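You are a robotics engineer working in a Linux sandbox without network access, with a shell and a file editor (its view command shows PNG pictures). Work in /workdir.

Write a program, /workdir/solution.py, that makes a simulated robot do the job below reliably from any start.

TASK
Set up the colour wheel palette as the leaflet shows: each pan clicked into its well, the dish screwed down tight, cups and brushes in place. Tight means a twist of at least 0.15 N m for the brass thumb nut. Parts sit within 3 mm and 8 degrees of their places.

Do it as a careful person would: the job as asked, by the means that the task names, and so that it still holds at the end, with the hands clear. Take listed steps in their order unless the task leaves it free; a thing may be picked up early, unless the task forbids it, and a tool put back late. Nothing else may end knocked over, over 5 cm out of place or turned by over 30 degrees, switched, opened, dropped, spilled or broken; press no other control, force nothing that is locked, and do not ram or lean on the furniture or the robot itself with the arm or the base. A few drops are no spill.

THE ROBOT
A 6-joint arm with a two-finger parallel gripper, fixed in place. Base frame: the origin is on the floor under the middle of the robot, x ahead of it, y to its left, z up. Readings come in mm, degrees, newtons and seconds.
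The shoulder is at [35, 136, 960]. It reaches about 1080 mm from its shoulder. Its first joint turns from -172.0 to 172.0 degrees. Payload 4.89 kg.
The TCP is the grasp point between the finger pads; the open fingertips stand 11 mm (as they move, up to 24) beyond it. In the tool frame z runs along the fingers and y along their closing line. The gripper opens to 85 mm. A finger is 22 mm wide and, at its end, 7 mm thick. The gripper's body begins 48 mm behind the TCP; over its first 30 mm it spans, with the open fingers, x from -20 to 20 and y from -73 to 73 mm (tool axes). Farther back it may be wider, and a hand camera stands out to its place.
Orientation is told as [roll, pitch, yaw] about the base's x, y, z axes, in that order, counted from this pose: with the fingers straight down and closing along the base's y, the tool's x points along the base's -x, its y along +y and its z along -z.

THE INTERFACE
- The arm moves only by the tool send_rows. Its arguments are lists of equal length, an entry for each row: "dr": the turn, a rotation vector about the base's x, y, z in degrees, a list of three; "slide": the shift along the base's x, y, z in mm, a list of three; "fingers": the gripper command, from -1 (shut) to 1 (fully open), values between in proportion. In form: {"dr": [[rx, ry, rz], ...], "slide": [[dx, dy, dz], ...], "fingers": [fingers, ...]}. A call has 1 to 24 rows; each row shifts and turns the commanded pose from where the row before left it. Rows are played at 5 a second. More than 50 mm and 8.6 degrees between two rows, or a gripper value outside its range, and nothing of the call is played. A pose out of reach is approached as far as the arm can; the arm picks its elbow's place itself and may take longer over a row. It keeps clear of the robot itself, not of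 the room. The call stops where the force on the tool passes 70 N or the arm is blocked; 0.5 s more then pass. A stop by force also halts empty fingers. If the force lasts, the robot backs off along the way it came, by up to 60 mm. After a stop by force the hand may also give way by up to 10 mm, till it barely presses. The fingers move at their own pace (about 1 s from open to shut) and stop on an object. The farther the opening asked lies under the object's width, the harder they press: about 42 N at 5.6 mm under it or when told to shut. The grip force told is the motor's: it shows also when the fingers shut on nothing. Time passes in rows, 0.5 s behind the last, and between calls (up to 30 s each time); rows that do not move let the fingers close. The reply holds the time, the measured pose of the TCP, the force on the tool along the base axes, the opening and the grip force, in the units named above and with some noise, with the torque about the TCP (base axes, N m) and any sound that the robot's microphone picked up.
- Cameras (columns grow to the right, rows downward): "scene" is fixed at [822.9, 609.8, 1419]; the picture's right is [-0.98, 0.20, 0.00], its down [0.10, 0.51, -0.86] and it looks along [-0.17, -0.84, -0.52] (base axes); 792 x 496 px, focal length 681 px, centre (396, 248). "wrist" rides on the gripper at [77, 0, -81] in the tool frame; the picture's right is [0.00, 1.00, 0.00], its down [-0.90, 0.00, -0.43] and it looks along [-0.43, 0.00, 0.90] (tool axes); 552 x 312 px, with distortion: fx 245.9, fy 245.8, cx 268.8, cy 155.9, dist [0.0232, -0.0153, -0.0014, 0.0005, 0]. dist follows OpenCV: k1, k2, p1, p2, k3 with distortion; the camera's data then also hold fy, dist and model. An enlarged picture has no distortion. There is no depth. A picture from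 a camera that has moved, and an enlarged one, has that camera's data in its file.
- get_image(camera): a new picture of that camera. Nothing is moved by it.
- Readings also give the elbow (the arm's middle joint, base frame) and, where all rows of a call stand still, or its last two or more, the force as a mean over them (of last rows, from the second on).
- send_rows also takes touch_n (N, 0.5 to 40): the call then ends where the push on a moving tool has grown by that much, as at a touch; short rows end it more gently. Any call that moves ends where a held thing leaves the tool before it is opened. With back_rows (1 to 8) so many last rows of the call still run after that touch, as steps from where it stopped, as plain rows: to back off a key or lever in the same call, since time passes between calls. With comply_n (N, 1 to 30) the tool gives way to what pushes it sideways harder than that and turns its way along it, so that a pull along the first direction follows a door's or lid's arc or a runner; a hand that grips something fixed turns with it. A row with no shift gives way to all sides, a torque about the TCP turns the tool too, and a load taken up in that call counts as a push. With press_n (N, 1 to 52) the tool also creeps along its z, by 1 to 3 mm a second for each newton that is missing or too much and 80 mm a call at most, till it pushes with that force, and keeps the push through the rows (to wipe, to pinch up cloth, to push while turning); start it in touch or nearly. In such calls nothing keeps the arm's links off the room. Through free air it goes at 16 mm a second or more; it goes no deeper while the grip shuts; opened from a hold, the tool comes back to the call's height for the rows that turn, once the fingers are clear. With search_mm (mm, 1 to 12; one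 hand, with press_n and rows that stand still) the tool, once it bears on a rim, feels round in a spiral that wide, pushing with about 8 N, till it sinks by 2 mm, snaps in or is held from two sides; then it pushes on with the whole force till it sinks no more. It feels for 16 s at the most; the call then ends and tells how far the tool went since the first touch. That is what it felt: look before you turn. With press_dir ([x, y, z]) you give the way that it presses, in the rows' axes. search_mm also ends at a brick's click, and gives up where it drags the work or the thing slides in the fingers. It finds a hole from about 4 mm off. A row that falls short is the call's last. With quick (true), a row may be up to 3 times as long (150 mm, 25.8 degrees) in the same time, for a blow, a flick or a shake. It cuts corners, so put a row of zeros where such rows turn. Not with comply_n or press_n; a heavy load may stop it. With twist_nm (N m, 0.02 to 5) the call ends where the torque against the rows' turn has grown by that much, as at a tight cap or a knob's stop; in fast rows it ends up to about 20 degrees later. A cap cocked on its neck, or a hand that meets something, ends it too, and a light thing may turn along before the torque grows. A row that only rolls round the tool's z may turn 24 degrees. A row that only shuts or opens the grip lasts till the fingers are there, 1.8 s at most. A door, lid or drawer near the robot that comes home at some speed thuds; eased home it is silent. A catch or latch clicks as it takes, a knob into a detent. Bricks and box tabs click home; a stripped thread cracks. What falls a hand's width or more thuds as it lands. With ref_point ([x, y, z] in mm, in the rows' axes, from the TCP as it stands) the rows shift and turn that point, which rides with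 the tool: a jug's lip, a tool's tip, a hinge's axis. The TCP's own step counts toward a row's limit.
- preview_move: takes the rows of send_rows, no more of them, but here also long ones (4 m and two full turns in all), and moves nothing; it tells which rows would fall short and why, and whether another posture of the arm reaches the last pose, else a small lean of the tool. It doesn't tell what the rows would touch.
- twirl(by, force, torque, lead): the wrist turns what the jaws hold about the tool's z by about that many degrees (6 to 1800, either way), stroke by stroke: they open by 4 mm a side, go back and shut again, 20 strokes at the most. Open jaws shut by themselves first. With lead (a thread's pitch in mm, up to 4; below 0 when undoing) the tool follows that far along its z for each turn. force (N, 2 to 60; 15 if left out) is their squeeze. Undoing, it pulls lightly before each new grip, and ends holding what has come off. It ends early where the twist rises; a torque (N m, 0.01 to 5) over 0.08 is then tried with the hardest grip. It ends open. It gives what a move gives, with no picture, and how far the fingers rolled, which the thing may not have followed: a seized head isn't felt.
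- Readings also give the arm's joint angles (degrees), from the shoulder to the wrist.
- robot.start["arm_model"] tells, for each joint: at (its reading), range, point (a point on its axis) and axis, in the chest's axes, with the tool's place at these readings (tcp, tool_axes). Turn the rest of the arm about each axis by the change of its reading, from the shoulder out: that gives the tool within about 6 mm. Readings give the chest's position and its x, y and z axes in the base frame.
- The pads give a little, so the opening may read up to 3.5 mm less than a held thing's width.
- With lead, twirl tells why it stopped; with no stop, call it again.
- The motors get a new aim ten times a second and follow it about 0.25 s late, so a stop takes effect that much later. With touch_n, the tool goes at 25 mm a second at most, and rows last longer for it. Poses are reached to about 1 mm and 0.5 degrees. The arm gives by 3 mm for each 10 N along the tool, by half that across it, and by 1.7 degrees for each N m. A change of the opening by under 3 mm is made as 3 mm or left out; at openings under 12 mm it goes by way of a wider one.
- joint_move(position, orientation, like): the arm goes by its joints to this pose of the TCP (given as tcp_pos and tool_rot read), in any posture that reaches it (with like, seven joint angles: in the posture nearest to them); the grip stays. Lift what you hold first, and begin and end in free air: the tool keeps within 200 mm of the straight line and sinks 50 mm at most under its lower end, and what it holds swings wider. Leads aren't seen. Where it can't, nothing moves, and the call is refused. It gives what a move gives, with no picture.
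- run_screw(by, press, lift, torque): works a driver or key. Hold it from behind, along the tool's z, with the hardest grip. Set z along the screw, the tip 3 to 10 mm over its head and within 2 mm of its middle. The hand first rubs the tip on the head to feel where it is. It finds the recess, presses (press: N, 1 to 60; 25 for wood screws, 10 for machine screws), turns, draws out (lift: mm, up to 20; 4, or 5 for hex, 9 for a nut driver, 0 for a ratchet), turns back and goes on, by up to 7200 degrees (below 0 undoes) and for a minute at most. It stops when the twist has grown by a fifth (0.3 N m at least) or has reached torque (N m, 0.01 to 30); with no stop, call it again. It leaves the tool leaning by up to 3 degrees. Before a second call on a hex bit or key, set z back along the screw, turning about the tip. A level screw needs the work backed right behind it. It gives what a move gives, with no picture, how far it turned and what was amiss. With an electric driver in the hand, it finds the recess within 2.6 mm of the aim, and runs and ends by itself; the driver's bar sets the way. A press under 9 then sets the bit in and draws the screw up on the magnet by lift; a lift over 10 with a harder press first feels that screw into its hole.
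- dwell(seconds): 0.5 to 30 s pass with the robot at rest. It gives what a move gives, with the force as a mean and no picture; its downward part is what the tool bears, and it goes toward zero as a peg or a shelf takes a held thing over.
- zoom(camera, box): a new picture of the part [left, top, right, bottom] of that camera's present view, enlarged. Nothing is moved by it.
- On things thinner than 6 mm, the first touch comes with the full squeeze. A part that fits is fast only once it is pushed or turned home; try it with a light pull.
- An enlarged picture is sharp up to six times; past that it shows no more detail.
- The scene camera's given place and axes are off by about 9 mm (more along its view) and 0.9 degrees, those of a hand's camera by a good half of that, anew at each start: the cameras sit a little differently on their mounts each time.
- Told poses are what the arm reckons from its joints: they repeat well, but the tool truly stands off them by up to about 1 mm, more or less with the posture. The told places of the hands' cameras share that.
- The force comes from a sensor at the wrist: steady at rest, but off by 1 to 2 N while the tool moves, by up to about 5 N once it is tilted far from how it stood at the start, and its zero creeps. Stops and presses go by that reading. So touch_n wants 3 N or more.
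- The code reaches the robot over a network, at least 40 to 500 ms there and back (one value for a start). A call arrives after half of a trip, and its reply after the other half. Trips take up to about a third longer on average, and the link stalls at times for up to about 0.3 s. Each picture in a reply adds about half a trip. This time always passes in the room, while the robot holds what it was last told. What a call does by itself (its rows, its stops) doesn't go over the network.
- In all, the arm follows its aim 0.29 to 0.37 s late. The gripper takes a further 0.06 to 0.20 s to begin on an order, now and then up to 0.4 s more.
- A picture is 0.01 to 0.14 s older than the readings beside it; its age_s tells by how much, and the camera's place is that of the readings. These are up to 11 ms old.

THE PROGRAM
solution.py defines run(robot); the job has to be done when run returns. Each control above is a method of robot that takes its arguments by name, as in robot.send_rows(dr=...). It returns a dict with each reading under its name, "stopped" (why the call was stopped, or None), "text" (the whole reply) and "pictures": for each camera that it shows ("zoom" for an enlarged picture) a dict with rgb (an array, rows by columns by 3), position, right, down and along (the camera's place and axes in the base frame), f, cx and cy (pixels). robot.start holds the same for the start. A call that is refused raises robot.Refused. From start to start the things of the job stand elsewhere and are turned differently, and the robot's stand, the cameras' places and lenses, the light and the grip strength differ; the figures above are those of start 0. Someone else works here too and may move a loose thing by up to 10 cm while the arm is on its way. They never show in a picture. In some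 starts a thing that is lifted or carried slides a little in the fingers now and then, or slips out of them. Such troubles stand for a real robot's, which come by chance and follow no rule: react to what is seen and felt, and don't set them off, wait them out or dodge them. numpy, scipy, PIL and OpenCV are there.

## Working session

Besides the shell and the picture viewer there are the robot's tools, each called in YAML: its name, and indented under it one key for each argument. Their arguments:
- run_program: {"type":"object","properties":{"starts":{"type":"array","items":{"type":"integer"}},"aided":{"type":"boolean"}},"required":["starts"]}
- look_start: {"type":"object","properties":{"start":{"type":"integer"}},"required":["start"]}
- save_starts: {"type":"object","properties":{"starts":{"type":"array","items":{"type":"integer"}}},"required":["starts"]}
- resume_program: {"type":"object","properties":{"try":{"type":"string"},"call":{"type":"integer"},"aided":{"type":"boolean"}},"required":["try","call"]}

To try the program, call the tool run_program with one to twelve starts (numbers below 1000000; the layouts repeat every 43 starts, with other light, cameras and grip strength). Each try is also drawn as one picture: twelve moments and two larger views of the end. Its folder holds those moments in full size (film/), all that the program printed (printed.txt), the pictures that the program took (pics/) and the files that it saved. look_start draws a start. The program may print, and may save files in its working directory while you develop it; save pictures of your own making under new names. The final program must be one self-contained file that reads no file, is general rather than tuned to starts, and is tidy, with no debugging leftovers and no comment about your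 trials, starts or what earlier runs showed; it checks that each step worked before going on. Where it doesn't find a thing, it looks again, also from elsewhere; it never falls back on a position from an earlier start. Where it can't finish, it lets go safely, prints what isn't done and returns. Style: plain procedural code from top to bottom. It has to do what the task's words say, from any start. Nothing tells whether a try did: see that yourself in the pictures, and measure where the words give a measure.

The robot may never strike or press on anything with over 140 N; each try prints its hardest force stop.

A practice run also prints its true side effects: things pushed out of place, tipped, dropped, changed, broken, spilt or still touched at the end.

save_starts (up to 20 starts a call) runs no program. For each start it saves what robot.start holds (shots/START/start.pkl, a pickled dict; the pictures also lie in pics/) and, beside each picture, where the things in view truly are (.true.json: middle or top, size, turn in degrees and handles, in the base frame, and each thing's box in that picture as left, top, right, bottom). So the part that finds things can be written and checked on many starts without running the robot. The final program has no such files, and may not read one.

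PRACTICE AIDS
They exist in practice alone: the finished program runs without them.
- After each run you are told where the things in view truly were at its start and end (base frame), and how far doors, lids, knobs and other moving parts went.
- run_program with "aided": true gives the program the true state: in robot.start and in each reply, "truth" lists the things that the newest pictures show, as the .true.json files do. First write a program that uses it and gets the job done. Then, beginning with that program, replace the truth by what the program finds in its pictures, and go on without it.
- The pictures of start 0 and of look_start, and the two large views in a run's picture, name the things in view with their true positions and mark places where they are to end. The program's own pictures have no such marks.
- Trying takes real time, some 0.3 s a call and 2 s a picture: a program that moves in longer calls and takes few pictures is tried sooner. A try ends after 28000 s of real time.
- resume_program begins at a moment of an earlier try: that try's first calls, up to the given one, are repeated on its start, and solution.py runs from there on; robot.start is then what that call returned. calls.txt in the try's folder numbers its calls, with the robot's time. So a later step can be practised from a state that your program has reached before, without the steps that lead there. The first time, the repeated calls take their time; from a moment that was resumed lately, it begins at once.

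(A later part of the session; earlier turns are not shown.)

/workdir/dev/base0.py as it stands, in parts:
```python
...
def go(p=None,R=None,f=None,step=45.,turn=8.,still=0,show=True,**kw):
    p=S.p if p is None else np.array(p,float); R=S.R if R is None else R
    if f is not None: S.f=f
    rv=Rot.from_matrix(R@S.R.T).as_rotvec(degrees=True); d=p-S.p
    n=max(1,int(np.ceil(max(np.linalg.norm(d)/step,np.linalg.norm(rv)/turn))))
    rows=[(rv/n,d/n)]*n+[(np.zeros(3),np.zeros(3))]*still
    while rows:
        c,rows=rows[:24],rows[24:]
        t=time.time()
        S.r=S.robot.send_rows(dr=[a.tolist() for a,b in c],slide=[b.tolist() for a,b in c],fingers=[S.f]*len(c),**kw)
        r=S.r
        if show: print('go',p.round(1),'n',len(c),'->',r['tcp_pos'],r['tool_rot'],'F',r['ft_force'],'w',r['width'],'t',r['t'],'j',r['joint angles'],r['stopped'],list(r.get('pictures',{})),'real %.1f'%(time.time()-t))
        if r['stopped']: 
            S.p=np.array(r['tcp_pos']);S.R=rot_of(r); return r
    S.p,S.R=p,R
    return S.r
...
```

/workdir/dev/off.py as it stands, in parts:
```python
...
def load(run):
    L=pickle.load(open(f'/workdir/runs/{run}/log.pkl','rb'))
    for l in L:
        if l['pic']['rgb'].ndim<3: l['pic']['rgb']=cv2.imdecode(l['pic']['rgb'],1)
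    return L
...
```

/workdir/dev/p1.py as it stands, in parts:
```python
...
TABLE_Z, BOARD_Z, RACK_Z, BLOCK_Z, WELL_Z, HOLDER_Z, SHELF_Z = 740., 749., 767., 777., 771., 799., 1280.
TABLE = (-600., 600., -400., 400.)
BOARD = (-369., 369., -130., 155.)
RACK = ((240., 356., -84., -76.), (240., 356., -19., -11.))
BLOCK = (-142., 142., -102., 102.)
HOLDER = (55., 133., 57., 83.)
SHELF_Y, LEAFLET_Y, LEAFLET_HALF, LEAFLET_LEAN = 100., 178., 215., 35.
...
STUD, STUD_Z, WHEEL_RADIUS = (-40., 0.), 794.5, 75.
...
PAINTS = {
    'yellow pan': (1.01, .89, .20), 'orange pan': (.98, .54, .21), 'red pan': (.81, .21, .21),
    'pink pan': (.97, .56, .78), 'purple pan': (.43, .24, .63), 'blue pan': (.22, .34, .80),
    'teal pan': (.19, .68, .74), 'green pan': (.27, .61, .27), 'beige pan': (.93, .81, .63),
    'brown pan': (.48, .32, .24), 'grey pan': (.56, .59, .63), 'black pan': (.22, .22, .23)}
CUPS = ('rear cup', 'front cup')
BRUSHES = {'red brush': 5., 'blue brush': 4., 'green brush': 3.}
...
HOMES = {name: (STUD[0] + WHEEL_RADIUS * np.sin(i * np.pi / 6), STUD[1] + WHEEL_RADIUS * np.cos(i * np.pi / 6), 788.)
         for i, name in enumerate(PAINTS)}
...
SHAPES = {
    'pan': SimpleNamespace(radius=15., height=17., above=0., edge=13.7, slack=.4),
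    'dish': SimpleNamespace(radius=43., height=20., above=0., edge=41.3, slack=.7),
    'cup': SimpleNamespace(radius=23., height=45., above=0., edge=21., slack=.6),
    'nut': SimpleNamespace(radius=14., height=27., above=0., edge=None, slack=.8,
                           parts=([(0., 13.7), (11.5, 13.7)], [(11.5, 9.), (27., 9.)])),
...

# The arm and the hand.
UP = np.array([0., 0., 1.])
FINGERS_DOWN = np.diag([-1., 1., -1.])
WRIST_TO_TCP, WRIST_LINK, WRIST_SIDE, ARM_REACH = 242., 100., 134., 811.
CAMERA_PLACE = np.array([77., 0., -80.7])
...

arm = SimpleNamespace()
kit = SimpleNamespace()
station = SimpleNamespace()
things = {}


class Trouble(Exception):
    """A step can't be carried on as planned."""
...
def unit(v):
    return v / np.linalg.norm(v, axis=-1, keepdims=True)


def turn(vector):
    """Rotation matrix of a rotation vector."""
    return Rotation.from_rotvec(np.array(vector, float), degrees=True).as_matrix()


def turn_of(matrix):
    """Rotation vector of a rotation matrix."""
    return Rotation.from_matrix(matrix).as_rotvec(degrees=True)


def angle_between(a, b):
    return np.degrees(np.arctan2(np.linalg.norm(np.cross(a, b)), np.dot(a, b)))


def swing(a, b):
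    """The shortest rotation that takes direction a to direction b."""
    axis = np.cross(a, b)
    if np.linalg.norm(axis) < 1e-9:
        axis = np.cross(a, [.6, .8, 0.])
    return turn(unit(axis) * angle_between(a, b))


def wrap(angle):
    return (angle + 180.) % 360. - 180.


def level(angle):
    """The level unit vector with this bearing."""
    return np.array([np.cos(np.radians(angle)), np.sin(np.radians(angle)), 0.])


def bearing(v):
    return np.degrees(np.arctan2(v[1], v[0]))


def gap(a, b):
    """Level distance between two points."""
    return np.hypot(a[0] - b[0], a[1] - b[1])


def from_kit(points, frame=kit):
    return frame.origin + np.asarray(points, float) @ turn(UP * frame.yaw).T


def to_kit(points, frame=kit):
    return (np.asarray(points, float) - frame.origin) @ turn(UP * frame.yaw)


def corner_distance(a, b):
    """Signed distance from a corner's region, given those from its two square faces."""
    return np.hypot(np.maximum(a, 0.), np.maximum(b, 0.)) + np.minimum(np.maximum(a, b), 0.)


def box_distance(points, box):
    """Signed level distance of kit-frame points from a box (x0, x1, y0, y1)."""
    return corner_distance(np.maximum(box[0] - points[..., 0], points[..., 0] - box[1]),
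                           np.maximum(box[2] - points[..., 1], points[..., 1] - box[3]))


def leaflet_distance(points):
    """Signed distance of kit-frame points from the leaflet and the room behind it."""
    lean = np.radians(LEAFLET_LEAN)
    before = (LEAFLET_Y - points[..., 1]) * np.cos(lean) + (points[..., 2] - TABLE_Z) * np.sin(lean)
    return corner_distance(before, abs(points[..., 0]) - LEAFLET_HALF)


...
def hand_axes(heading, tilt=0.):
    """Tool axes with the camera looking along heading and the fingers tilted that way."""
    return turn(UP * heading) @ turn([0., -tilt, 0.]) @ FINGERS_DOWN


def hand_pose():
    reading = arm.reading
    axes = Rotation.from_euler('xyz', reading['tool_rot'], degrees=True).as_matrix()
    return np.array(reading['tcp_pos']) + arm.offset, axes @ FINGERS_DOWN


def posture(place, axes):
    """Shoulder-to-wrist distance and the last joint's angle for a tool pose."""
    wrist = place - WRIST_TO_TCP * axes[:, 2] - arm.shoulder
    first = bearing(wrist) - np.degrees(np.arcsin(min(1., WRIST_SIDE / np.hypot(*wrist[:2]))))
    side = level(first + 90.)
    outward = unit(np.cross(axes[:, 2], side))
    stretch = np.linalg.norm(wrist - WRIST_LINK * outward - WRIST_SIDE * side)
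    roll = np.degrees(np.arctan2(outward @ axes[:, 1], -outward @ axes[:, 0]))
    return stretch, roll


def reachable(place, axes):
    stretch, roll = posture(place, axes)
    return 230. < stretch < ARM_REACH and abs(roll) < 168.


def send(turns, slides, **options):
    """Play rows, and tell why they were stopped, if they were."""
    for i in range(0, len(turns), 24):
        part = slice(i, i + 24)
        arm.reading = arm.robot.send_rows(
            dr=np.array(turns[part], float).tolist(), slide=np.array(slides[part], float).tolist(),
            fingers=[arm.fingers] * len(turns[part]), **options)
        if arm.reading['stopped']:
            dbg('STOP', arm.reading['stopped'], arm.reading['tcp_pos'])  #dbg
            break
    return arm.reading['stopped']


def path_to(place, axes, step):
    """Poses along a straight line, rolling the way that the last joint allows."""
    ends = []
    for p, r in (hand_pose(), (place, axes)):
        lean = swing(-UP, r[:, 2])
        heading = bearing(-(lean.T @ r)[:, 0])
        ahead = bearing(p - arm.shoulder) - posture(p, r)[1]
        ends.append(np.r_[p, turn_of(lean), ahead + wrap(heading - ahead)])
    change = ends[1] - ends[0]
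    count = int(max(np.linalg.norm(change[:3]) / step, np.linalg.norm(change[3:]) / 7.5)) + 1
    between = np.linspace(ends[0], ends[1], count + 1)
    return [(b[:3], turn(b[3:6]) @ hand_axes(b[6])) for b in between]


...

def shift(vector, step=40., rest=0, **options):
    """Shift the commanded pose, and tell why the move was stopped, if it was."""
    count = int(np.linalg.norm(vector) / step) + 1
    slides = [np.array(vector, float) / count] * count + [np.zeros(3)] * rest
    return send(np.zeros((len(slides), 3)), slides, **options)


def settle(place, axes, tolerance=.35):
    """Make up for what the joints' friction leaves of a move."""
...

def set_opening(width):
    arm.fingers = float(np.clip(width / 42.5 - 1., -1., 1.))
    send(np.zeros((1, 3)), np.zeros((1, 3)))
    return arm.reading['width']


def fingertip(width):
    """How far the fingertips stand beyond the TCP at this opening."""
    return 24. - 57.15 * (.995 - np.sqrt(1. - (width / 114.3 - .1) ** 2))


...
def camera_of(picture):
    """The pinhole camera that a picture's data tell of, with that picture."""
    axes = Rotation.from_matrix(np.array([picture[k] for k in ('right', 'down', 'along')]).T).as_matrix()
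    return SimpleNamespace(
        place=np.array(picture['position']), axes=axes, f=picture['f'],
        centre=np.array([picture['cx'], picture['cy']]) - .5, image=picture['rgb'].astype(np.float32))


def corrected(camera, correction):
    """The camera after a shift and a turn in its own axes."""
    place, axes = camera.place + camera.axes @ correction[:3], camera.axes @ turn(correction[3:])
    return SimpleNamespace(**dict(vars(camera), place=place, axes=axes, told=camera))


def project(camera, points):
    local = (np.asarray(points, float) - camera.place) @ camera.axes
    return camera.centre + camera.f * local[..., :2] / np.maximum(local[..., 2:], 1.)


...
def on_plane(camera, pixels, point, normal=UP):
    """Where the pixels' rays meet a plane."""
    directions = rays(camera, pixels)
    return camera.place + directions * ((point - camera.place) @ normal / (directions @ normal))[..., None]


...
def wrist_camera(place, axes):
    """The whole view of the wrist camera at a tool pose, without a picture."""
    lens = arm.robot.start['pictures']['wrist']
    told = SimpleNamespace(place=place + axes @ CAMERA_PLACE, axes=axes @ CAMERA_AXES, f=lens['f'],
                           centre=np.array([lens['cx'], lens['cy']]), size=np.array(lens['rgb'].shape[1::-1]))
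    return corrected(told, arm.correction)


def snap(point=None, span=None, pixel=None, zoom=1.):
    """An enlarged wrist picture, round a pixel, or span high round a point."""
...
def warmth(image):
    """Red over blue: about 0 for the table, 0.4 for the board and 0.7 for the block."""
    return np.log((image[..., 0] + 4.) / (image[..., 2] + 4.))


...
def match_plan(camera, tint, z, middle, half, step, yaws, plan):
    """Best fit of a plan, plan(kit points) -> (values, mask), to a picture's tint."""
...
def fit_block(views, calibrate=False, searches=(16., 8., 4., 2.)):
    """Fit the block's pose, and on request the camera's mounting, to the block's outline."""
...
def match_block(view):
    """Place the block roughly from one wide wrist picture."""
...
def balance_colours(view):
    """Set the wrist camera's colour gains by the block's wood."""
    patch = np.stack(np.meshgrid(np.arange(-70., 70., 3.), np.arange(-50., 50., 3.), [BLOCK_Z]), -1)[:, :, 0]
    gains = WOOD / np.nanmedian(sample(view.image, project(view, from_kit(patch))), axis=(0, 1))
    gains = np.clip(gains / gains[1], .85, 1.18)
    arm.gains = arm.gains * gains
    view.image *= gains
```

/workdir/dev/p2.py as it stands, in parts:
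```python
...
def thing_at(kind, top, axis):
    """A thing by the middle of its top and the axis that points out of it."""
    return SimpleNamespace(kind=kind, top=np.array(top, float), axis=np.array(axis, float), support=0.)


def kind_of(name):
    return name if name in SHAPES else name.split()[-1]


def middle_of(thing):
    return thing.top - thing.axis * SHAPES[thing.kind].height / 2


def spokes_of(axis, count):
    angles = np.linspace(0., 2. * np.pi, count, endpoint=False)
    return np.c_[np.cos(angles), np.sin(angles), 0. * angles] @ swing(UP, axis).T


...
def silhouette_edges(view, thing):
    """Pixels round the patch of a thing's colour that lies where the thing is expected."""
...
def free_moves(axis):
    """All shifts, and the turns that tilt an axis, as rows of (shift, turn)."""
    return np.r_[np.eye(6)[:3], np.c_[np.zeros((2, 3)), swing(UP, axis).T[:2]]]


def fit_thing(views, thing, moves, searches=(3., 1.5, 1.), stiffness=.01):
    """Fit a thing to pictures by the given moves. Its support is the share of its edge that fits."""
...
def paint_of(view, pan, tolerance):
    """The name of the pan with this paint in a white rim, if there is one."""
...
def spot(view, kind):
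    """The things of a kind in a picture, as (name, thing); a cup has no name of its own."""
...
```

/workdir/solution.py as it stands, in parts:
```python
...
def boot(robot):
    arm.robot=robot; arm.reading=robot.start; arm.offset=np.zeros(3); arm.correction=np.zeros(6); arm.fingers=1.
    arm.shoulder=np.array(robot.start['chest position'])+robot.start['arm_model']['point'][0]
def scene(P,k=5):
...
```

View /workdir/tmp/a.png

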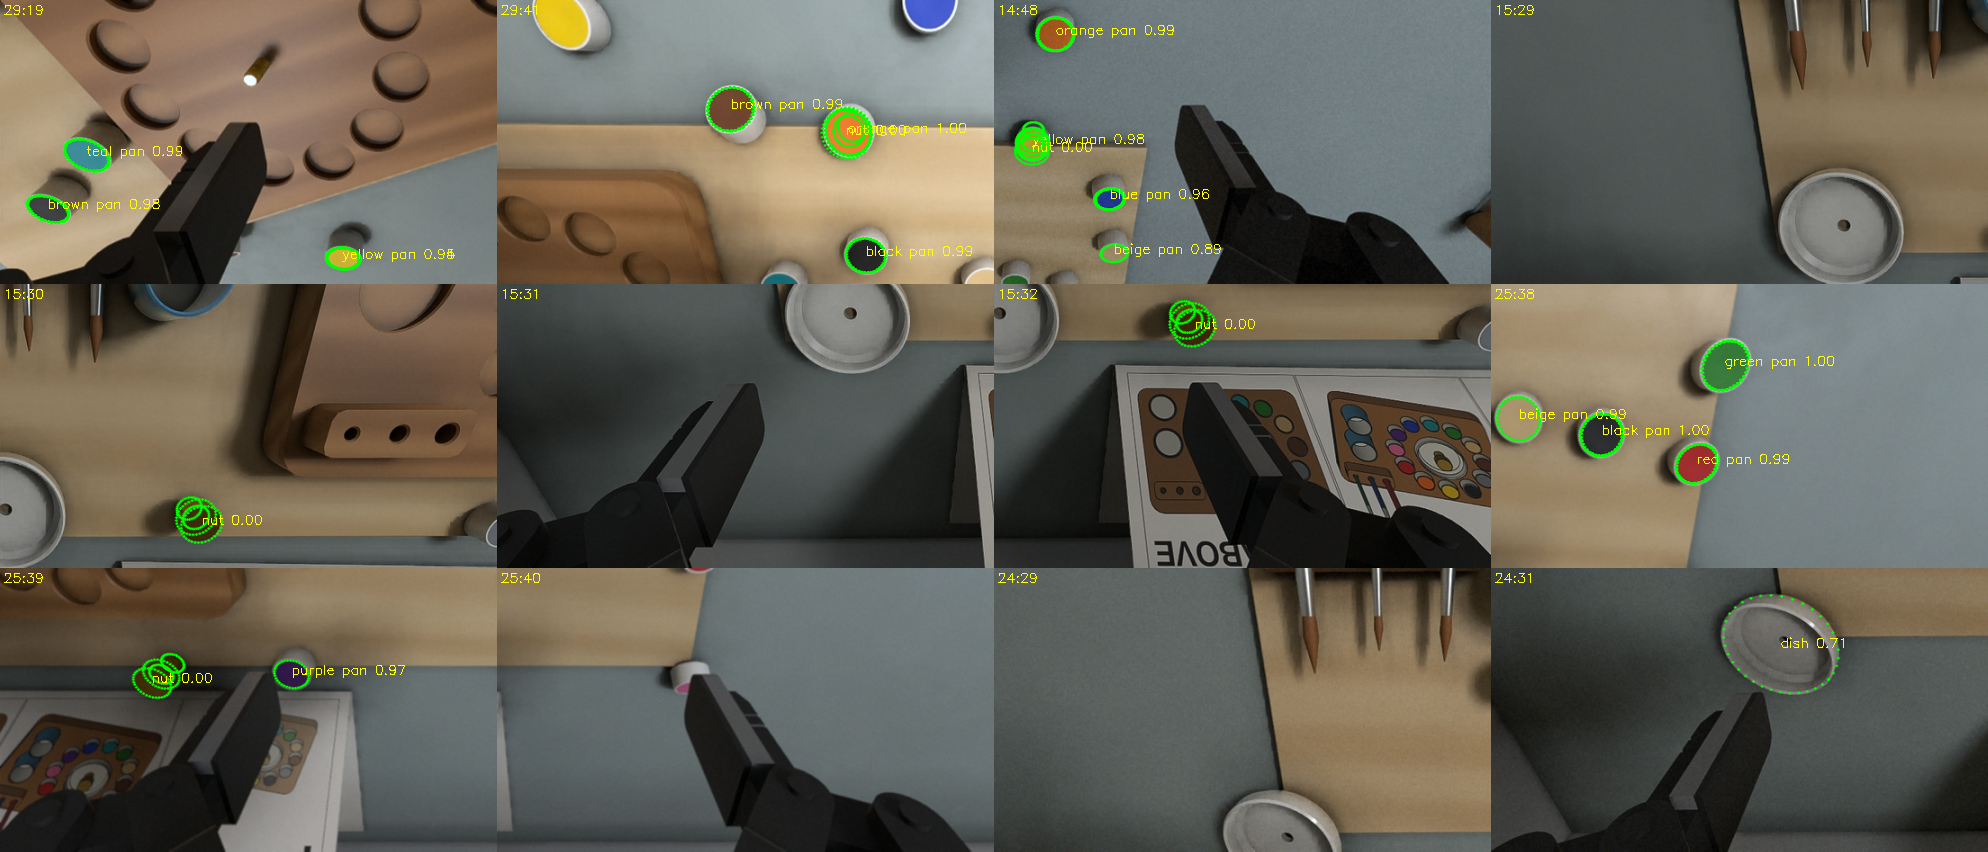

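```bash
cd /workdir; python3 - <<'E'
s=open('/workdir/dev/p1.py').read()
s=s.replace('''# The arm and the hand.
''','''# How each kind is taken. A grip is (depth, x, y, back, cost): the point of the thing's axis at that depth
# under its top comes to x and y of the tool, back mm behind the fingertips. leans are the angles that the
# tool may make with the axis, direct those with which the thing can go straight to its place.
GRASPS = {
    'pan': SimpleNamespace(opening=44., squeeze=0., width=30., release=39., direct=(0,), leans=range(-90, 91, 10),
                           grips=((4., 0., 0., 5., 0.), (2., 0., 0., 5., 6.), (8.5, 0., 0., 7., 40.))),
    'dish': SimpleNamespace(opening=20., squeeze=0., width=5., release=17., direct=range(-30, 31, 10),
                            leans=range(-30, 31, 10),
                            grips=[(d, 0., y, 5., 8. - 2. * d) for d in (4., 2., 0.) for y in (-41.5, 41.5)]),
    'nut': SimpleNamespace(opening=42., squeeze=0., width=28., release=40., direct=(0,), leans=range(-130, 131, 10),
                           grips=[(6., 0., 0., 5., 0.)] + [(7., x, 0., 4., 10.) for x in (-5., 5.)]),
    'cup': SimpleNamespace(opening=61., squeeze=42., width=46., release=57., direct=range(-20, 21, 10),
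                           leans=range(-60, 61, 10), grips=((14., 0., 0., 6., 0.), (8., 0., 0., 6., 8.))),
    **{name: SimpleNamespace(opening=24., squeeze=0., width=2. * r, release=18., direct=(60, 70, 80),
                             leans=range(-110, 111, 10),
                             grips=[(d, 0., 0., b, abs(d - 31.) / 2 + 3. * (8. - b))
                                    for d in (31., 24., 40., 50.) for b in (8., 5., 2.)])
       for name, r in BRUSHES.items()}}

# The arm and the hand.
''')
s=s.replace("WRIST_TO_TCP, WRIST_LINK, WRIST_SIDE, ARM_REACH = 242., 100., 134., 811.","WRIST_TO_TCP, WRIST_LINK, WRIST_SIDE, ARM_REACH = 242., 100., 134., 803.")
s=s.replace("\narm = SimpleNamespace()","CLEAR_Z = 806.\n\narm = SimpleNamespace()")
s=s.replace("things = {}\n","things = {}\ndone = set()\n")
s=s.replace('''    """Shoulder-to-wrist distance and the last joint's angle for a tool pose."""''','''    """For a tool pose: the arm's stretch, the last joint's angle and the sine of the wrist's bend."""''')
s=s.replace('''    outward = unit(np.cross(axes[:, 2], side))
''','''    bend = np.cross(axes[:, 2], side)
    outward = unit(bend + 1e-9)
''')
s=s.replace("    return stretch, roll\n","    return stretch, roll, np.linalg.norm(bend)\n")
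s=s.replace('''    stretch, roll = posture(place, axes)
    return 230. < stretch < ARM_REACH and abs(roll) < 168.''','''    stretch, roll, bend = posture(place, axes)
    return 230. < stretch < ARM_REACH and abs(roll) < 166. and bend > .45''')
a=s.index("def path_to"); b=s.index("def shift")
s=s[:a]+'''def path_between(start, end, step):
    """Poses along a straight line, rolling the way that the last joint allows."""
    ends = []
    for place, axes in (start, end):
        lean = swing(-UP, axes[:, 2])
        heading = bearing(-(lean.T @ axes)[:, 0])
        ahead = bearing(place - arm.shoulder) - posture(place, axes)[1]
        ends.append(np.r_[place, turn_of(lean), ahead + wrap(heading - ahead)])
    change = ends[1] - ends[0]
    count = int(max(np.linalg.norm(change[:3]) / step, (np.linalg.norm(change[3:6]) + abs(change[6])) / 8.3)) + 1
    return [(b[:3], turn(b[3:6]) @ hand_axes(b[6])) for b in np.linspace(ends[0], ends[1], count + 1)]


def follow(poses, rest=0, **options):
    """Go through poses, the first being the present one, and tell why that was stopped, if it was."""
    turns = [turn_of(b[1] @ a[1].T) for a, b in zip(poses, poses[1:])]
    slides = [b[0] - a[0] for a, b in zip(poses, poses[1:])]
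    return send(turns + [np.zeros(3)] * rest, slides + [np.zeros(3)] * rest, **options)


def move(place, axes, step=40., rest=0, **options):
    return follow(path_between(hand_pose(), (place, axes), step), rest, **options)


'''+s[b:]
s=s.replace('''def set_opening(width):
    arm.fingers = float(np.clip(width / 42.5 - 1., -1., 1.))
''','''def set_opening(width):
    arm.opening = width
''').replace("fingers=[arm.fingers] * len(turns[part])","fingers=[arm.opening / 42.5 - 1.] * len(turns[part])")
s=s.replace('''        if arm.reading['stopped']:
            dbg(''','''        if 'snap' in arm.reading['text'] or 'click' in arm.reading['text']:
            arm.clicked = True
        if 'heard' in arm.reading['text']: dbg([l for l in arm.reading['text'].split('\\n') if 'heard' in l])  #dbg
        if arm.reading['stopped']:
            dbg(''').replace("dbg('STOP', arm.reading['stopped'], arm.reading['tcp_pos'])","dbg('STOP', arm.reading['stopped'][:70], arm.reading['tcp_pos'])")
open('/workdir/dev/p1.py','w').write(s)
E
cat > dev/p3.py <<'E'


# -------------------------------------------------------- room for the hand

def hand_balls(opening):
    """Balls (x, y, z, radius) in the tool frame that fill the hand."""
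    tip, half = fingertip(opening), opening / 2
    finger = [(x, half + y, tip, 0.) for x in (-11., -4., 4., 11.) for y in (0., 7.)]
    finger += [(x, half + 3.7, tip - back, 3.7) for x in (-7.3, 0., 7.3) for back in (3.7, 10., 17.)]
    finger += [(x, half + 8., tip - back, 7.) for x in (-6., 6.) for back in (26., 36.)]
    finger += [(0., half + 18., tip - 48., 13.5), (0., half + 22., tip - 62., 13.5),
               (0., 43. + opening / 8.5, -68., 20.), (0., 18., -68., 20.)]
    body = [(0., 0., z, 43.) for z in (-110., -150., -190.)] + [(0., 0., -WRIST_TO_TCP, 62.)]
    body += [(83., 0., -94., 26.), (58., 0., -112., 14.), (-55., 0., -95., 22.), (-55., 0., -122., 22.)]
    return np.r_[finger, np.array(finger) * [1., -1., 1., 1.], body]


def load_balls():
    """Points on the held thing, as balls of no size in the tool frame."""
    if arm.load is None:
        return np.zeros((0, 4))
    shape = SHAPES[arm.load.kind]
    rings = [arm.load.top - depth * arm.load.axis + shape.radius * spokes_of(arm.load.axis, 12)
             for depth in np.linspace(-shape.above, shape.height, 2 + int(shape.height / 20.))]
    return np.pad(np.concatenate(rings), ((0, 0), (0, 1)))


def obstacles(without=None):
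    """The stud and the known things, as cylinders (top, axis, radius, height)."""
    found = [(from_kit([*STUD, STUD_Z]), UP, 4., STUD_Z - BLOCK_Z)]
    for name, thing in things.items():
        shape = SHAPES[thing.kind]
        if name != without:
            found.append((thing.top + shape.above * thing.axis, thing.axis, shape.radius, shape.height + shape.above))
    return found


def room(poses, balls, cylinders):
    """The least distance, over the poses, of balls that ride with the tool from each obstacle.

    The first three are the table, the board and the block."""
    points = np.array([place + balls[:, :3] @ axes.T for place, axes in poses])
    fixed, local, z = to_kit(points, station), to_kit(points), points[..., 2]
    boxes = [(fixed, BOARD, BOARD_Z), (local, BLOCK, BLOCK_Z), (local, HOLDER, HOLDER_Z)]
    boxes += [(fixed, bar, RACK_Z) for bar in RACK]
    apart = [z - TABLE_Z] + [corner_distance(box_distance(p, box), z - top) for p, box, top in boxes]
    apart += [leaflet_distance(fixed), TABLE[1] - fixed[..., 0], TABLE[3] - fixed[..., 1],
              corner_distance(SHELF_Y - fixed[..., 1], SHELF_Z - 100. - z)]
    for top, axis, radius, height in cylinders:
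        above = (points - top) @ axis
        aside = np.linalg.norm(points - top - above[..., None] * axis, axis=-1)
        apart.append(corner_distance(aside - radius, np.maximum(above, -above - height)))
    return (np.array(apart) - balls[:, 3]).min((1, 2))


def crowding(apart):
    """A cost for the room that a pose leaves; endless where the hand would touch."""
    if apart.min() < .8:
        return np.inf
    return (np.maximum(2.5 - apart[:3], 0.) ** 2).sum() + .3 * (np.maximum(10. - apart[3:], 0.) ** 2).sum()


def cheapest(choices, extra_cost):
    """The choice (cost, ...) that costs least with its extra cost, or None if none will do."""
    best, least = None, np.inf
    for choice in sorted(choices, key=lambda c: c[0]):
        if choice[0] >= least:
            break
        total = choice[0] + extra_cost(*choice[1:])
        if total < least:
            best, least = choice[1:], total
    return best


def effort(axes):
    """A cost for turning the hand from where it is to these axes."""
    return np.degrees(np.arccos(np.clip((np.sum(axes * hand_pose()[1]) - 1.) / 2, -1., 1.))) / 50.


def travel(place, axes, rest=0):
    """Go to a pose at a height that clears everything: up, across and down."""
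    balls = np.r_[hand_balls(arm.reading['width']), load_balls()]
    now, cylinders, step = hand_pose(), obstacles(), 45. if arm.load is None else 30.
    route, most = None, -np.inf
    for lift in np.arange(0., 200., 12.):
        ends = []
        for point, turned in (now, (place, axes)):
            lowest = (balls[:, :3] @ turned[2] - balls[:, 3]).min()
            ends.append((np.r_[point[:2], max(point[2], CLEAR_Z + lift - lowest)], turned))
        across = path_between(*ends, 15.)
        spare = min(room(across, balls, cylinders).min(), 12.)
        spare -= sum(max(posture(*pose)[0] - ARM_REACH - 5., 0.) for pose in across)
        if spare > most + .5:
            route, most = [now, *ends, (place, axes)], spare
        if spare >= 12.:
            break
    poses = [now]
    for start, end in zip(route, route[1:]):
        if np.linalg.norm(end[0] - start[0]) > .01 or not np.allclose(start[1], end[1]):
            poses += path_between(start, end, step)[len(poses) == 1:]
    if most < 12.: dbg('travel room', round(most, 1))  #dbg
    if most < 0.:
        raise Trouble('there is no clear way')
    stopped = follow(poses, max(rest, len(poses) == 1))
    if arm.load is not None:
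        check_hold()
    if stopped and np.linalg.norm(hand_pose()[0] - place) > 5.:
        raise Trouble(stopped)


# ----------------------------------------------------------------- looking

def note(view, kinds=SHAPES):
    """Enter what a picture shows into the list of things."""
    seen = [pair for kind in kinds for pair in spot(view, kind)]
    pans = [thing for _, thing in seen if thing.kind == 'pan'] + [t for t in things.values() if t.kind == 'pan']
    for name, thing in seen:
        sight = thing.top - view.place
        if name == 'nut' and any(np.linalg.norm(np.cross(p.top - view.place, unit(sight))) < 14. for p in pans):
            continue
        if name == 'cup':
            known = [cup for cup in CUPS if cup in things and gap(things[cup].top, thing.top) < 30.]
            free = [cup for cup in CUPS if cup not in things and cup != arm.load_name]
            free.sort(key=lambda cup: gap(from_kit(HOMES[cup]), thing.top) > 10.)
            name = (known + free + [None])[0]
        if name is None or name in done or name == arm.load_name:
            continue
        thing.doubt = np.linalg.norm(sight) ** 3 / sight[2] ** 2 / view.f
        old = things.get(name)
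        if old is None or thing.doubt < old.doubt or (gap(old.top, thing.top) > 20. and unit(sight)[2] < -.7):
            if old is None or gap(old.top, thing.top) > 20.: dbg('note', name, to_kit(thing.top).round(), round(thing.support, 2), old and to_kit(old.top).round())  #dbg
            things[name] = thing


def tiles():
    """The wrist camera's view in four overlapping enlargements, and whole."""
    size = wrist_camera(*hand_pose()).size
    return [snap(pixel=size * [u, v], zoom=1.7) for v in (0., 1.) for u in (0., 1.)] + [snap()]


def look_from(x, y, z, heading=0., tilt=0., frame=kit):
    """Bring the wrist camera as near to a place of the kit's frame as the arm reaches."""
    axes, eye = hand_axes(frame.yaw + 90. + heading, tilt), from_kit([x, y, z], frame)
    outward = unit((eye - arm.shoulder) * [1., 1., 0.])
    for back in sorted(np.arange(-200., 300., 10.), key=abs):
        place = eye - back * outward - axes @ CAMERA_PLACE
        if reachable(place, axes) and room([(place, axes)], hand_balls(85.), obstacles()).min() > 20.:
            travel(place, axes, rest=2)
            return True
    return False


def find_block(calibrate=False):
    """Find where the block stands; on request look at it from all round to calibrate the wrist camera."""
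    for x, y in ((0., -70.), (0., -160.), (120., -100.), (-120., -100.)):
        if not look_from(x, y, 1010., 0., -15.):
            continue
        whole = snap()
        if calibrate:
            balance_colours(whole)
        if not match_block(whole):
            continue
        views = tiles()[:4]
        if calibrate:
            for eye in ((20., -80., 930., 0., 0.), (-110., -30., 950., -80., 0.), (-60., 60., 960., -130., -5.),
                        (60., 60., 960., 160., 0.), (110., -30., 950., 80., 0.)):
                views += tiles()[:4] if look_from(*eye) else []
        before = SimpleNamespace(**vars(kit))
        if fit_block(views, calibrate):
            for name in done:
                things[name] = at_home(name)
            return [corrected(view.told, arm.correction) for view in views]
    raise Trouble('the block is not to be found')


def at_home(name):
    thing = thing_at(kind_of(name), from_kit(HOMES[name]), UP)
    thing.doubt = 0.
    return thing


def search(names, near=None):
    """Look over the table till the named things are seen, first round a point if one is given."""
    eyes = [(280., 40., 0.), (290., -200., 0.), (0., 40., 0.), (-300., 70., 0.), (-280., -130., 0.),
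            (-280., -330., 0.), (0., -310., 0.)]
    eyes += [(x, y, h) for h, y in ((170., 170.), (170., -120.)) for x in (-400., -150., 100., 350.)]
    eyes += [(x, y, h) for y in (-280., -40., 150.) for x, h in ((-420., -60.), (-380., 90.), (400., -90.), (200., 70.))]
    if near is not None:
        near = to_kit(near, station)
        eyes = [(*(near - 70. * level(90. + h))[:2], h) for h in (0., 120., -120.)] + sorted(
            eyes, key=lambda eye: gap(eye[:2] + 80. * level(90. + eye[2])[:2], near))
    for x, y, heading in eyes:
        if all(name in things for name in names):
            return
        if look_from(x, y, 1000., heading, frame=station):
            for view in tiles():
                note(view)


def view_of(thing, earlier=None):
    """Go where the wrist camera sees a thing well, and from another side than an earlier view did."""
    shape, middle = SHAPES[thing.kind], middle_of(thing)
    distance = 165. + 1.2 * max(shape.radius, shape.above)
    facing = unit(thing.axis + UP) if shape.edge else UP
    balls, cylinders, choices = hand_balls(arm.reading['width']), obstacles(), []
    for heading in np.arange(0., 360., 20.) + bearing(-hand_pose()[1][:, 0]):
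        for tilt in range(-45, 50, 10):
            axes = hand_axes(heading, tilt + 5.)
            sight = axes @ [-.29, 0., .957]
            cost = effort(axes) + abs(angle_between(-sight, facing) - 17.) / 8.
            if thing.kind in BRUSHES:
                cost = effort(axes) + 12. * abs(sight @ thing.axis) + abs(tilt) / 15. + 4. * abs(axes[:, 1] @ thing.axis)
            if earlier is not None:
                apart = np.cross(sight - unit(middle - earlier.place), thing.axis if thing.kind in BRUSHES else sight)
                cost += 30. * max(.55 - np.linalg.norm(apart), 0.)
            for further in (0., 50.):
                choices.append((cost + further / 25., middle - (distance + further) * sight - axes @ CAMERA_PLACE, axes))

    def hindrance(place, axes):
        if not reachable(place, axes) or room([(place, axes)], balls, cylinders).min() < 20.:
            return np.inf
        eye = place + axes @ CAMERA_PLACE
        line = np.linspace(middle + unit(eye - middle) * 12., eye, 30) + thing.axis * shape.height * .4 * bool(shape.edge)
        others = [c for c in cylinders if np.linalg.norm(c[0] - shape.above * thing.axis - thing.top) > 1.]
        return .3 * max(12. - room([(np.zeros(3), np.eye(3))], np.pad(line, ((0, 0), (0, 1))), others)[2:].min(), 0.)

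    pose = cheapest(choices, hindrance)
    if pose is None:
        raise Trouble('it can\'t be seen from anywhere in reach')
    travel(*pose, rest=2)


def close_up(thing):
    shape = SHAPES[thing.kind]
    return snap(middle_of(thing), 2. * shape.radius + shape.height * .6 + 2. * shape.above + 22.)


def standing(view, thing):
    """The thing as it stands upright on the flat surface under it, if that is what a picture shows."""
    shape = SHAPES[thing.kind]
    upright = fit_thing([view], thing_at(thing.kind, thing.top, UP), np.eye(6)[:3])
    local, fixed = to_kit(upright.top), to_kit(upright.top, station)
    edges = box_distance(local, BLOCK), box_distance(fixed, BOARD)
    floor = BLOCK_Z if edges[0] < 0. else BOARD_Z if edges[1] < 0. else TABLE_Z
    if thing.kind != 'dish' and any(gap(local, HOMES[n]) < 4. for n in HOMES if kind_of(n) == thing.kind):
        floor = WELL_Z
    dbg('  standing', round(thing.support, 2), round(upright.support, 2), 'dz', round(upright.top[2] - floor - shape.height, 1), 'tilt', round(angle_between(thing.axis, UP)))  #dbg
    if upright.support < max(.93 * thing.support, .6) or abs(upright.top[2] - floor - shape.height) > 3. or abs(edges[1]) < shape.radius:
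        return None
    upright.top = on_plane(view, project(view, upright.top), UP * (floor + shape.height))
    return upright


def fit_from_two(views, thing):
    """The best fit of a thing to two pictures, whichever way it leans."""
    shape, axes = SHAPES[thing.kind], [thing.axis]
    if shape.edge:
        axes += [UP, turn(180. * unit(thing.top - views[0].place)) @ thing.axis]
    elif thing.kind == 'nut':
        axes += [UP, -UP] + [turn(75. * level(heading)) @ UP for heading in range(0, 360, 60)]
    pivot = 0. if shape.edge else shape.height / 2
    starts = [thing_at(thing.kind, thing.top + pivot * (axis - thing.axis), axis) for axis in axes]
    fits = [fit_thing(views, start, free_moves(start.axis), (8., 4., 2., 1.)) for start in starts]
    dbg('  two', [round(f.support, 2) for f in fits])  #dbg
    return max(fits, key=lambda fit: fit.support)


def measure(name):
    """Measure a thing from close by where it was last seen. None if it isn't there."""
    kind = kind_of(name)
    view_of(things[name])
    expected = things[name]
    note(snap(zoom=1.3))
    thing = things[name]
    if gap(thing.top, expected.top) > 25.:
        view_of(thing)
    views = [close_up(thing)]
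    if SHAPES[kind].edge:
        seen = [t for n, t in spot(views[0], kind) if n in (name, 'cup') and gap(t.top, thing.top) < 30.]
        thing = seen[0] if seen else fit_thing(views, thing, free_moves(thing.axis), (6., 3., 1.5, 1.))
        if thing.support < .4 or (kind == 'pan' and paint_of(views[0], thing, .25) != name):
            return None
        upright = standing(views[0], thing)
        if upright:
            return upright
    elif len(silhouette_edges(views[0], thing)) == 0:
        return None
    view_of(thing, views[0])
    thing = fit_from_two(views + [close_up(thing)], thing)
    return thing if thing.support > .45 else None


def inspect(name):
    """Find a thing, from elsewhere if it isn't where it was, and measure how it lies."""
    last = None
    for _ in range(3):
        search([name], last)
        if name not in things:
            break
        last = things[name].top
        thing = measure(name)
        if thing:
            thing.doubt = 0.
            things[name] = thing
            dbg('inspect', name, to_kit(thing.top).round(1), 'tilt', round(angle_between(thing.axis, UP)), 'sup', round(thing.support, 2))  #dbg
            return thing
        dbg('not there', name)  #dbg
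        del things[name]
    raise Trouble('it is not to be found')
E
cat > dev/p4.py <<'E'


# ------------------------------------------------------ taking and placing

def plan_grasp(name, tried):
    """The best tool pose for taking a thing, unlike those tried, and its lean from the thing's axis."""
    thing = things[name]
    shape, grasp = SHAPES[thing.kind], GRASPS[thing.kind]
    frame, tip = swing(UP, thing.axis), fingertip(grasp.width)
    first = bearing(thing.axis if thing.axis[2] < .99 else -hand_pose()[1][:, 0])
    choices = []
    for heading in first + np.arange(0., 360., 15.):
        for lean in grasp.leans:
            axes = frame @ hand_axes(heading, lean)
            tilt = angle_between(axes[:, 2], -UP)
            if tilt > 52.:
                continue
            cost = effort(axes) + .08 * tilt + 25. * abs(axes[2, 1]) * (lean != 0)
            cost += .3 * abs(lean - (60 if thing.kind in BRUSHES else 0)) + 30. * (lean not in grasp.direct)
            cost += 8. * sum(abs(axes[:, 1] @ earlier[:, 1]) > .85 for earlier in tried)
            for depth, x, y, back, extra in grasp.grips:
                choices.append((cost + extra, thing.top - depth * thing.axis - axes @ [x, y, tip - back], axes, lean))
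    cylinders = obstacles(name)
    if name == 'dish':
        cylinders.append((thing.top - 11.5 * thing.axis, thing.axis, shape.radius, 1.))
    opened, shut = hand_balls(grasp.opening), hand_balls(grasp.width)

    def hindrance(place, axes, _):
        hover = place - 30. * axes[:, 2]
        poses = [(p, axes) for p in (place, (place + hover) / 2, hover, hover + 20. * UP, hover + 45. * UP)]
        if not all(reachable(*pose) for pose in (poses[0], poses[-1], (place + 65. * UP, axes))):
            return np.inf
        apart = np.minimum(room(poses, opened, cylinders), room(poses[:1], shut, cylinders))
        if name == 'dish' and apart[-1] > .8:
            apart = apart[:-1]
        return crowding(apart)

    plan = cheapest(choices, hindrance)
    if plan is None:
        raise Trouble('the hand has no way to it')
    return plan


def check_hold():
    """Make sure that the load is still between the fingers."""
    grasp = GRASPS[arm.load.kind]
    if not grasp.width - 3.2 < arm.reading['width'] < grasp.width + 3.5:
        dbg('LOST', arm.load_name, arm.reading['width'])  #dbg
        raise Trouble('it is not in the fingers')


def load_pose():
    """The load as it is in the room."""
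    place, axes = hand_pose()
    return thing_at(arm.load.kind, place + axes @ arm.load.top, axes @ arm.load.axis)


def take_as_load(thing):
    place, axes = hand_pose()
    arm.load = thing_at(thing.kind, (thing.top - place) @ axes, thing.axis @ axes)
    if thing.kind != 'dish':
        arm.load.axis = unit(arm.load.axis * [1., 0., 1.])
        arm.load.top[1] = 0.


def pick(name, tried):
    """Take a thing, and tell whether it is held so that it can go straight to its place."""
    thing = things[name]
    grasp = GRASPS[thing.kind]
    place, axes, lean = plan_grasp(name, tried)
    tried.append(axes)
    dbg('pick', name, 'lean', lean, 'tilt', round(angle_between(axes[:, 2], -UP)), 'at', to_kit(place).round(), np.round(posture(place, axes)))  #dbg
    arm.opening = grasp.opening
    travel(place - 30. * axes[:, 2], axes, rest=1)
    settle(place - 30. * axes[:, 2], axes, .8)
    still = fit_thing([close_up(thing)], thing, np.eye(6)[:2], (3., 1.5))
    dbg('  still', (still.top - thing.top).round(1), round(still.support, 2))  #dbg
    if still.support < .2 or gap(still.top, thing.top) > 4.:
        raise Trouble('it has moved')
    if move(place, axes, 5., touch_n=6.) and np.linalg.norm(hand_pose()[0] - place) > 2.5:
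        raise Trouble('the fingers met something')
    settle(place, axes, .6)
    set_opening(grasp.squeeze)
    take_as_load(things.pop(name))
    arm.load_name = name
    check_hold()
    shift(25. * UP, 8.)
    check_hold()
    return lean in grasp.direct


def measure_load():
    """See how the load sits in the fingers now, as it may have slid."""
    check_hold()
    expected, axes = load_pose(), hand_pose()[1]
    view = close_up(expected)
    moves = np.array([np.r_[axes[:, 0], 0., 0., 0.], np.r_[axes[:, 2], 0., 0., 0.], np.r_[0., 0., 0., axes[:, 1]]])
    if expected.kind == 'dish':
        moves = free_moves(expected.axis)
    kept = fit_thing([view], expected, moves, (1.5, 1.), stiffness=2.)
    slid = fit_thing([view], expected, moves, (8., 4., 2., 1.), stiffness=.05)
    dbg('  load', *[(((f.top - expected.top) @ axes).round(1).tolist(), round(angle_between(f.axis, expected.axis), 1), round(f.support, 2)) for f in (kept, slid)])  #dbg
    found = slid if slid.support > kept.support + .12 else kept
    if found.support < .3:
        raise Trouble('it sits badly in the fingers')
    take_as_load(found)


def pose_for(top, axes):
    """The tool pose, nearest to these axes, that has the load upright with its top at a point."""
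    axes = swing(axes @ arm.load.axis, UP) @ axes
    return top - axes @ arm.load.top, axes


def plan_release(tops):
    """The best of the tool poses that stand the load with its top at one of the points (cost, top)."""
    axes = pose_for(np.zeros(3), hand_pose()[1])[1]
    turned = [turn(UP * angle) @ axes for angle in range(0, 360, 10)]
    efforts = [effort(a) for a in turned]
    choices = [(cost + more, top, a) for cost, top in tops for a, more in zip(turned, efforts)]
    balls, cylinders = hand_balls(GRASPS[arm.load.kind].release), obstacles()

    def hindrance(top, axes):
        place = top - axes @ arm.load.top
        poses = [(place + way, axes) for d in (0., 12., 25., 45.) for way in (d * UP, -d * axes[:, 2])]
        if not all(reachable(*pose) for pose in (poses[0], poses[-2], poses[-1])):
            return np.inf
        return crowding(room(poses, balls, cylinders) + np.r_[1., 1., 1., np.zeros(7 + len(cylinders))])

    plan = cheapest(choices, hindrance)
    if plan is None:
        raise Trouble('the hand has no room to put it down')
    return plan


def release():
    """Open the fingers and back away; the load is noted where it is."""
    thing = load_pose()
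    thing.doubt = np.inf
    set_opening(GRASPS[thing.kind].release)
    things[arm.load_name] = thing
    arm.load = arm.load_name = None
    shift(-40. * hand_pose()[1][:, 2], 12.)


def free_spots():
    """Places (cost, top) where the load can stand on a flat surface and be taken from straight above."""
    shape, here = SHAPES[arm.load.kind], load_pose().top
    spots = []
    for x in np.arange(-340., 350., 20.):
        for y in np.arange(-320., 130., 20.):
            inside = box_distance(np.array([x, y]), BOARD)
            floor = from_kit([x, y, BOARD_Z if inside < 0. else TABLE_Z], station)
            outward = hand_axes(bearing(floor - arm.shoulder))
            if abs(inside) > shape.radius + 8. and 330. < posture(floor + 90. * UP, outward)[0] < ARM_REACH - 20.:
                spots.append(floor)
    ball = np.array([[0., 0., 5., shape.radius]])
    cylinders = obstacles()
    spare = [room([(floor, np.eye(3))], ball, cylinders)[2:].min() for floor in spots]
    return [(gap(floor, here) / 30. + max(40. - s, 0.) / 2, floor + shape.height * UP)
            for floor, s in zip(spots, spare) if s > 12.]


def set_aside():
    """Stand the load upright on a free spot, to be taken anew."""
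    top, axes = plan_release(free_spots())
    dbg('aside', arm.load_name, to_kit(top).round())  #dbg
    travel(*pose_for(top + 20. * UP, axes), rest=1)
    try:
        measure_load()
    except Trouble:
        check_hold()
    move(*pose_for(top + 8. * UP, axes))
    shift(-20. * UP, 2., touch_n=4.)
    release()


def feel_in(name, top, axes, sink, nudges):
    """Lower the load the last sink mm into its place. Where it lands on the edge, try a little aside."""
    for count, nudge in enumerate(nudges):
        measure_load()
        start = pose_for(top + nudge + (sink + 2.) * UP, axes)
        move(*start, 10.)
        settle(*start)
        arm.clicked = False
        if arm.load.kind == 'pan':
            shift(-(sink + 4.) * UP, 2.5, rest=1)
            if load_pose().top[2] < top[2] + sink / 2:
                shift(-4. * UP, 2., rest=1)
        else:
            shift(-(sink + 7.) * UP, 2., touch_n=9. if name in BRUSHES else 5.)
        check_hold()
        left = load_pose().top[2] - top[2]
        dbg('  feel', name, nudge.round(1), 'left', round(left, 1), arm.clicked, arm.reading['ft_force'])  #dbg
        if arm.load.kind == 'pan' and arm.clicked or arm.load.kind != 'pan' and left < sink / 2:
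            shift(np.clip(.25 * arm.reading['ft_force'][2] - .5, 0., 6.) * UP)
            return
        shift((sink + 9. - left + .3 * max(arm.reading['ft_force'][2], 0.)) * UP, 8., rest=1)
    raise Trouble('it doesn\'t go in')


def bring_home(name):
    """Carry the load to its place and set it in."""
    kind, top = arm.load.kind, from_kit(HOMES[name])
    sink = {'pan': 6., 'cup': 6., 'dish': STUD_Z - BLOCK_Z, 'nut': 4.3}.get(kind, HOLDER_Z - BLOCK_Z)
    if kind == 'nut':
        top[2] = STUD_Z + SHAPES['nut'].height - sink
    axes = plan_release([(0., top)])[1]
    travel(*pose_for(top + (sink + 10.) * UP, axes), rest=1)
    ahead = unit(np.cross(axes[:, 1], UP))
    aside = np.cross(UP, ahead)
    steps = [(0., 0.), (2., 0.), (-2., 0.), (0., 2.), (0., -2.), (4., 0.), (-4., 0.)]
    feel_in(name, top, axes, sink, [a * ahead + b * aside for a, b in steps])


def tighten():
    """Run the nut down the stud till the twist rises, and tell whether it did."""
    place, axes = hand_pose()
    rolled = 0.
    for _ in range(8):
        arm.reading = arm.robot.twirl(by=720., force=20., torque=.25, lead=1.25)
        arm.opening = arm.reading['width']
        dbg('twirl', arm.reading['fingers rolled'], arm.reading['stopped'], arm.reading['tcp_pos'])  #dbg
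        rolled += abs(arm.reading['fingers rolled'])
        if 'twist' in (arm.reading['stopped'] or ''):
            return True
        close_up(at_home('nut'))  #dbg
        move(place - min(rolled / 360. * 1.25, 8.) * UP, swing(hand_pose()[1][:, 2], axes[:, 2]) @ hand_pose()[1], 3., rest=1)
    return False


def let_go():
    """After trouble: put down what is still held, or open the empty fingers, and back away."""
    if arm.load is not None:
        try:
            check_hold()
            set_aside()
        except Trouble:
            if arm.reading['width'] > GRASPS[arm.load.kind].width - 3.2:
                shift(-150. * UP, 5., touch_n=4.)
            release()
    else:
        shift(-30. * hand_pose()[1][:, 2], 12.)


def is_home(name):
    thing = things[name]
    off = thing.top - from_kit(HOMES[name])
    return np.hypot(*off[:2]) < 2.8 and abs(off[2]) < 2.5 and angle_between(thing.axis, UP) < 7.


def put_in_place(name):
    """Bring a thing to its place and see that it is there; say so if that fails."""
    tried, fastened, why = [], name not in PAINTS and name != 'nut', 'it did not stay in its place'
    for _ in range(9):
        try:
            inspect(name)
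            if is_home(name) and fastened:
                done.add(name)
                dbg('DONE', name)  #dbg
                return
            if not pick(name, tried):
                set_aside()
                tried.clear()
                continue
            bring_home(name)
            fastened = tighten() if name == 'nut' else True
            release()
        except Trouble as trouble:
            dbg('TROUBLE', name, trouble)  #dbg
            why = str(trouble)
            let_go()
            if name not in things:
                break
    print(f'The {name} is not in place: {why}.')


def run(robot):
    arm.robot, arm.reading = robot, robot.start
    arm.shoulder = np.array(robot.start['chest position']) + robot.start['arm_model']['point'][0]
    arm.offset, arm.correction, arm.gains = np.zeros(3), np.zeros(6), np.ones(3)
    arm.opening, arm.load, arm.load_name, arm.clicked = 85., None, None, False
    things.clear()
    done.clear()

    scene = camera_of(robot.start['pictures']['scene'])
    tint = np.clip(warmth(cv2.GaussianBlur(scene.image, (0, 0), 1.)), -.3, 1.3)
    _, kit.origin, kit.yaw = match_plan(scene, tint, 758., (0., 0.), 1500., 6., range(-180, 180, 3), station_plan)
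    vars(station).update(vars(kit))
    place, axes = hand_pose()
    move(np.r_[place[:2], 920.], axes)
    views = find_block(calibrate=True)
    vars(station).update(vars(kit))
    for view in views:
        note(view)
    search(HOMES)

    for name in HOMES:
        put_in_place(name)
    look_from(0., -200., 1040.)
E
cat > dev/main.py <<'E'
_run = run
def run(robot):
    import traceback
    try: _run(robot)
    except Exception: traceback.print_exc(file=__import__('sys').stdout)
    dbg_save(); print('\n'*1, 'SUMMARY done', len(done), [n for n in HOMES if n not in done], 'troubles', _TR)
E
cat > dev/dbg.py <<'E'
import pickle as _pk, time as _tm
_LOG=[]; _T0=_tm.time(); _TR=[]; _TXT=[]
np.set_printoptions(suppress=True,linewidth=170,legacy='1.25')
def dbg(*a):
    _TXT.append(' '.join(map(str,('[%d %.0f]'%(len(_LOG),arm.reading['t']),*a))))
    if a[0]=='TROUBLE': _TR.append(f'{len(_LOG)} {a[1]}: {str(a[2])[:40]}')
def dbg_pic(p):
    import inspect as _i, copy
    tag='/'.join(f.function for f in _i.stack(0)[2:5])
    _LOG.append(dict(tag=tag,pic=dict(p,rgb=cv2.imencode('.png',p['rgb'])[1]),r={k:arm.reading[k] for k in ('t','tcp_pos','tool_rot','width')},corr=arm.correction.copy(),gains=arm.gains.copy(),kit=(getattr(kit,'origin',None),getattr(kit,'yaw',None)),station=dict(vars(station)),things=copy.deepcopy(things),load=copy.deepcopy(arm.load),offset=arm.offset.copy(),shoulder=arm.shoulder))
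def dbg_save():
    _pk.dump(_LOG,open('log.pkl','wb')); open('log.txt','w').write('\n'.join(_TXT)+'\n'); print('real',round(_tm.time()-_T0),'pics',len(_LOG))
E
cat > build.sh <<'E'
cd /workdir; cat dev/p[0-9].py dev/dbg.py dev/main.py $@ > solution.py; python3 -m pyflakes solution.py 2>/dev/null | grep -v redefinition; python3 -c "import ast;ast.parse(open('solution.py').read())"
E
sh build.sh; python3 -c "import numpy; print(numpy.__version__)"; grep -n "fingers rolled" runs/009_start7/calls.txt | head -2
```

```text
2.3.5
```

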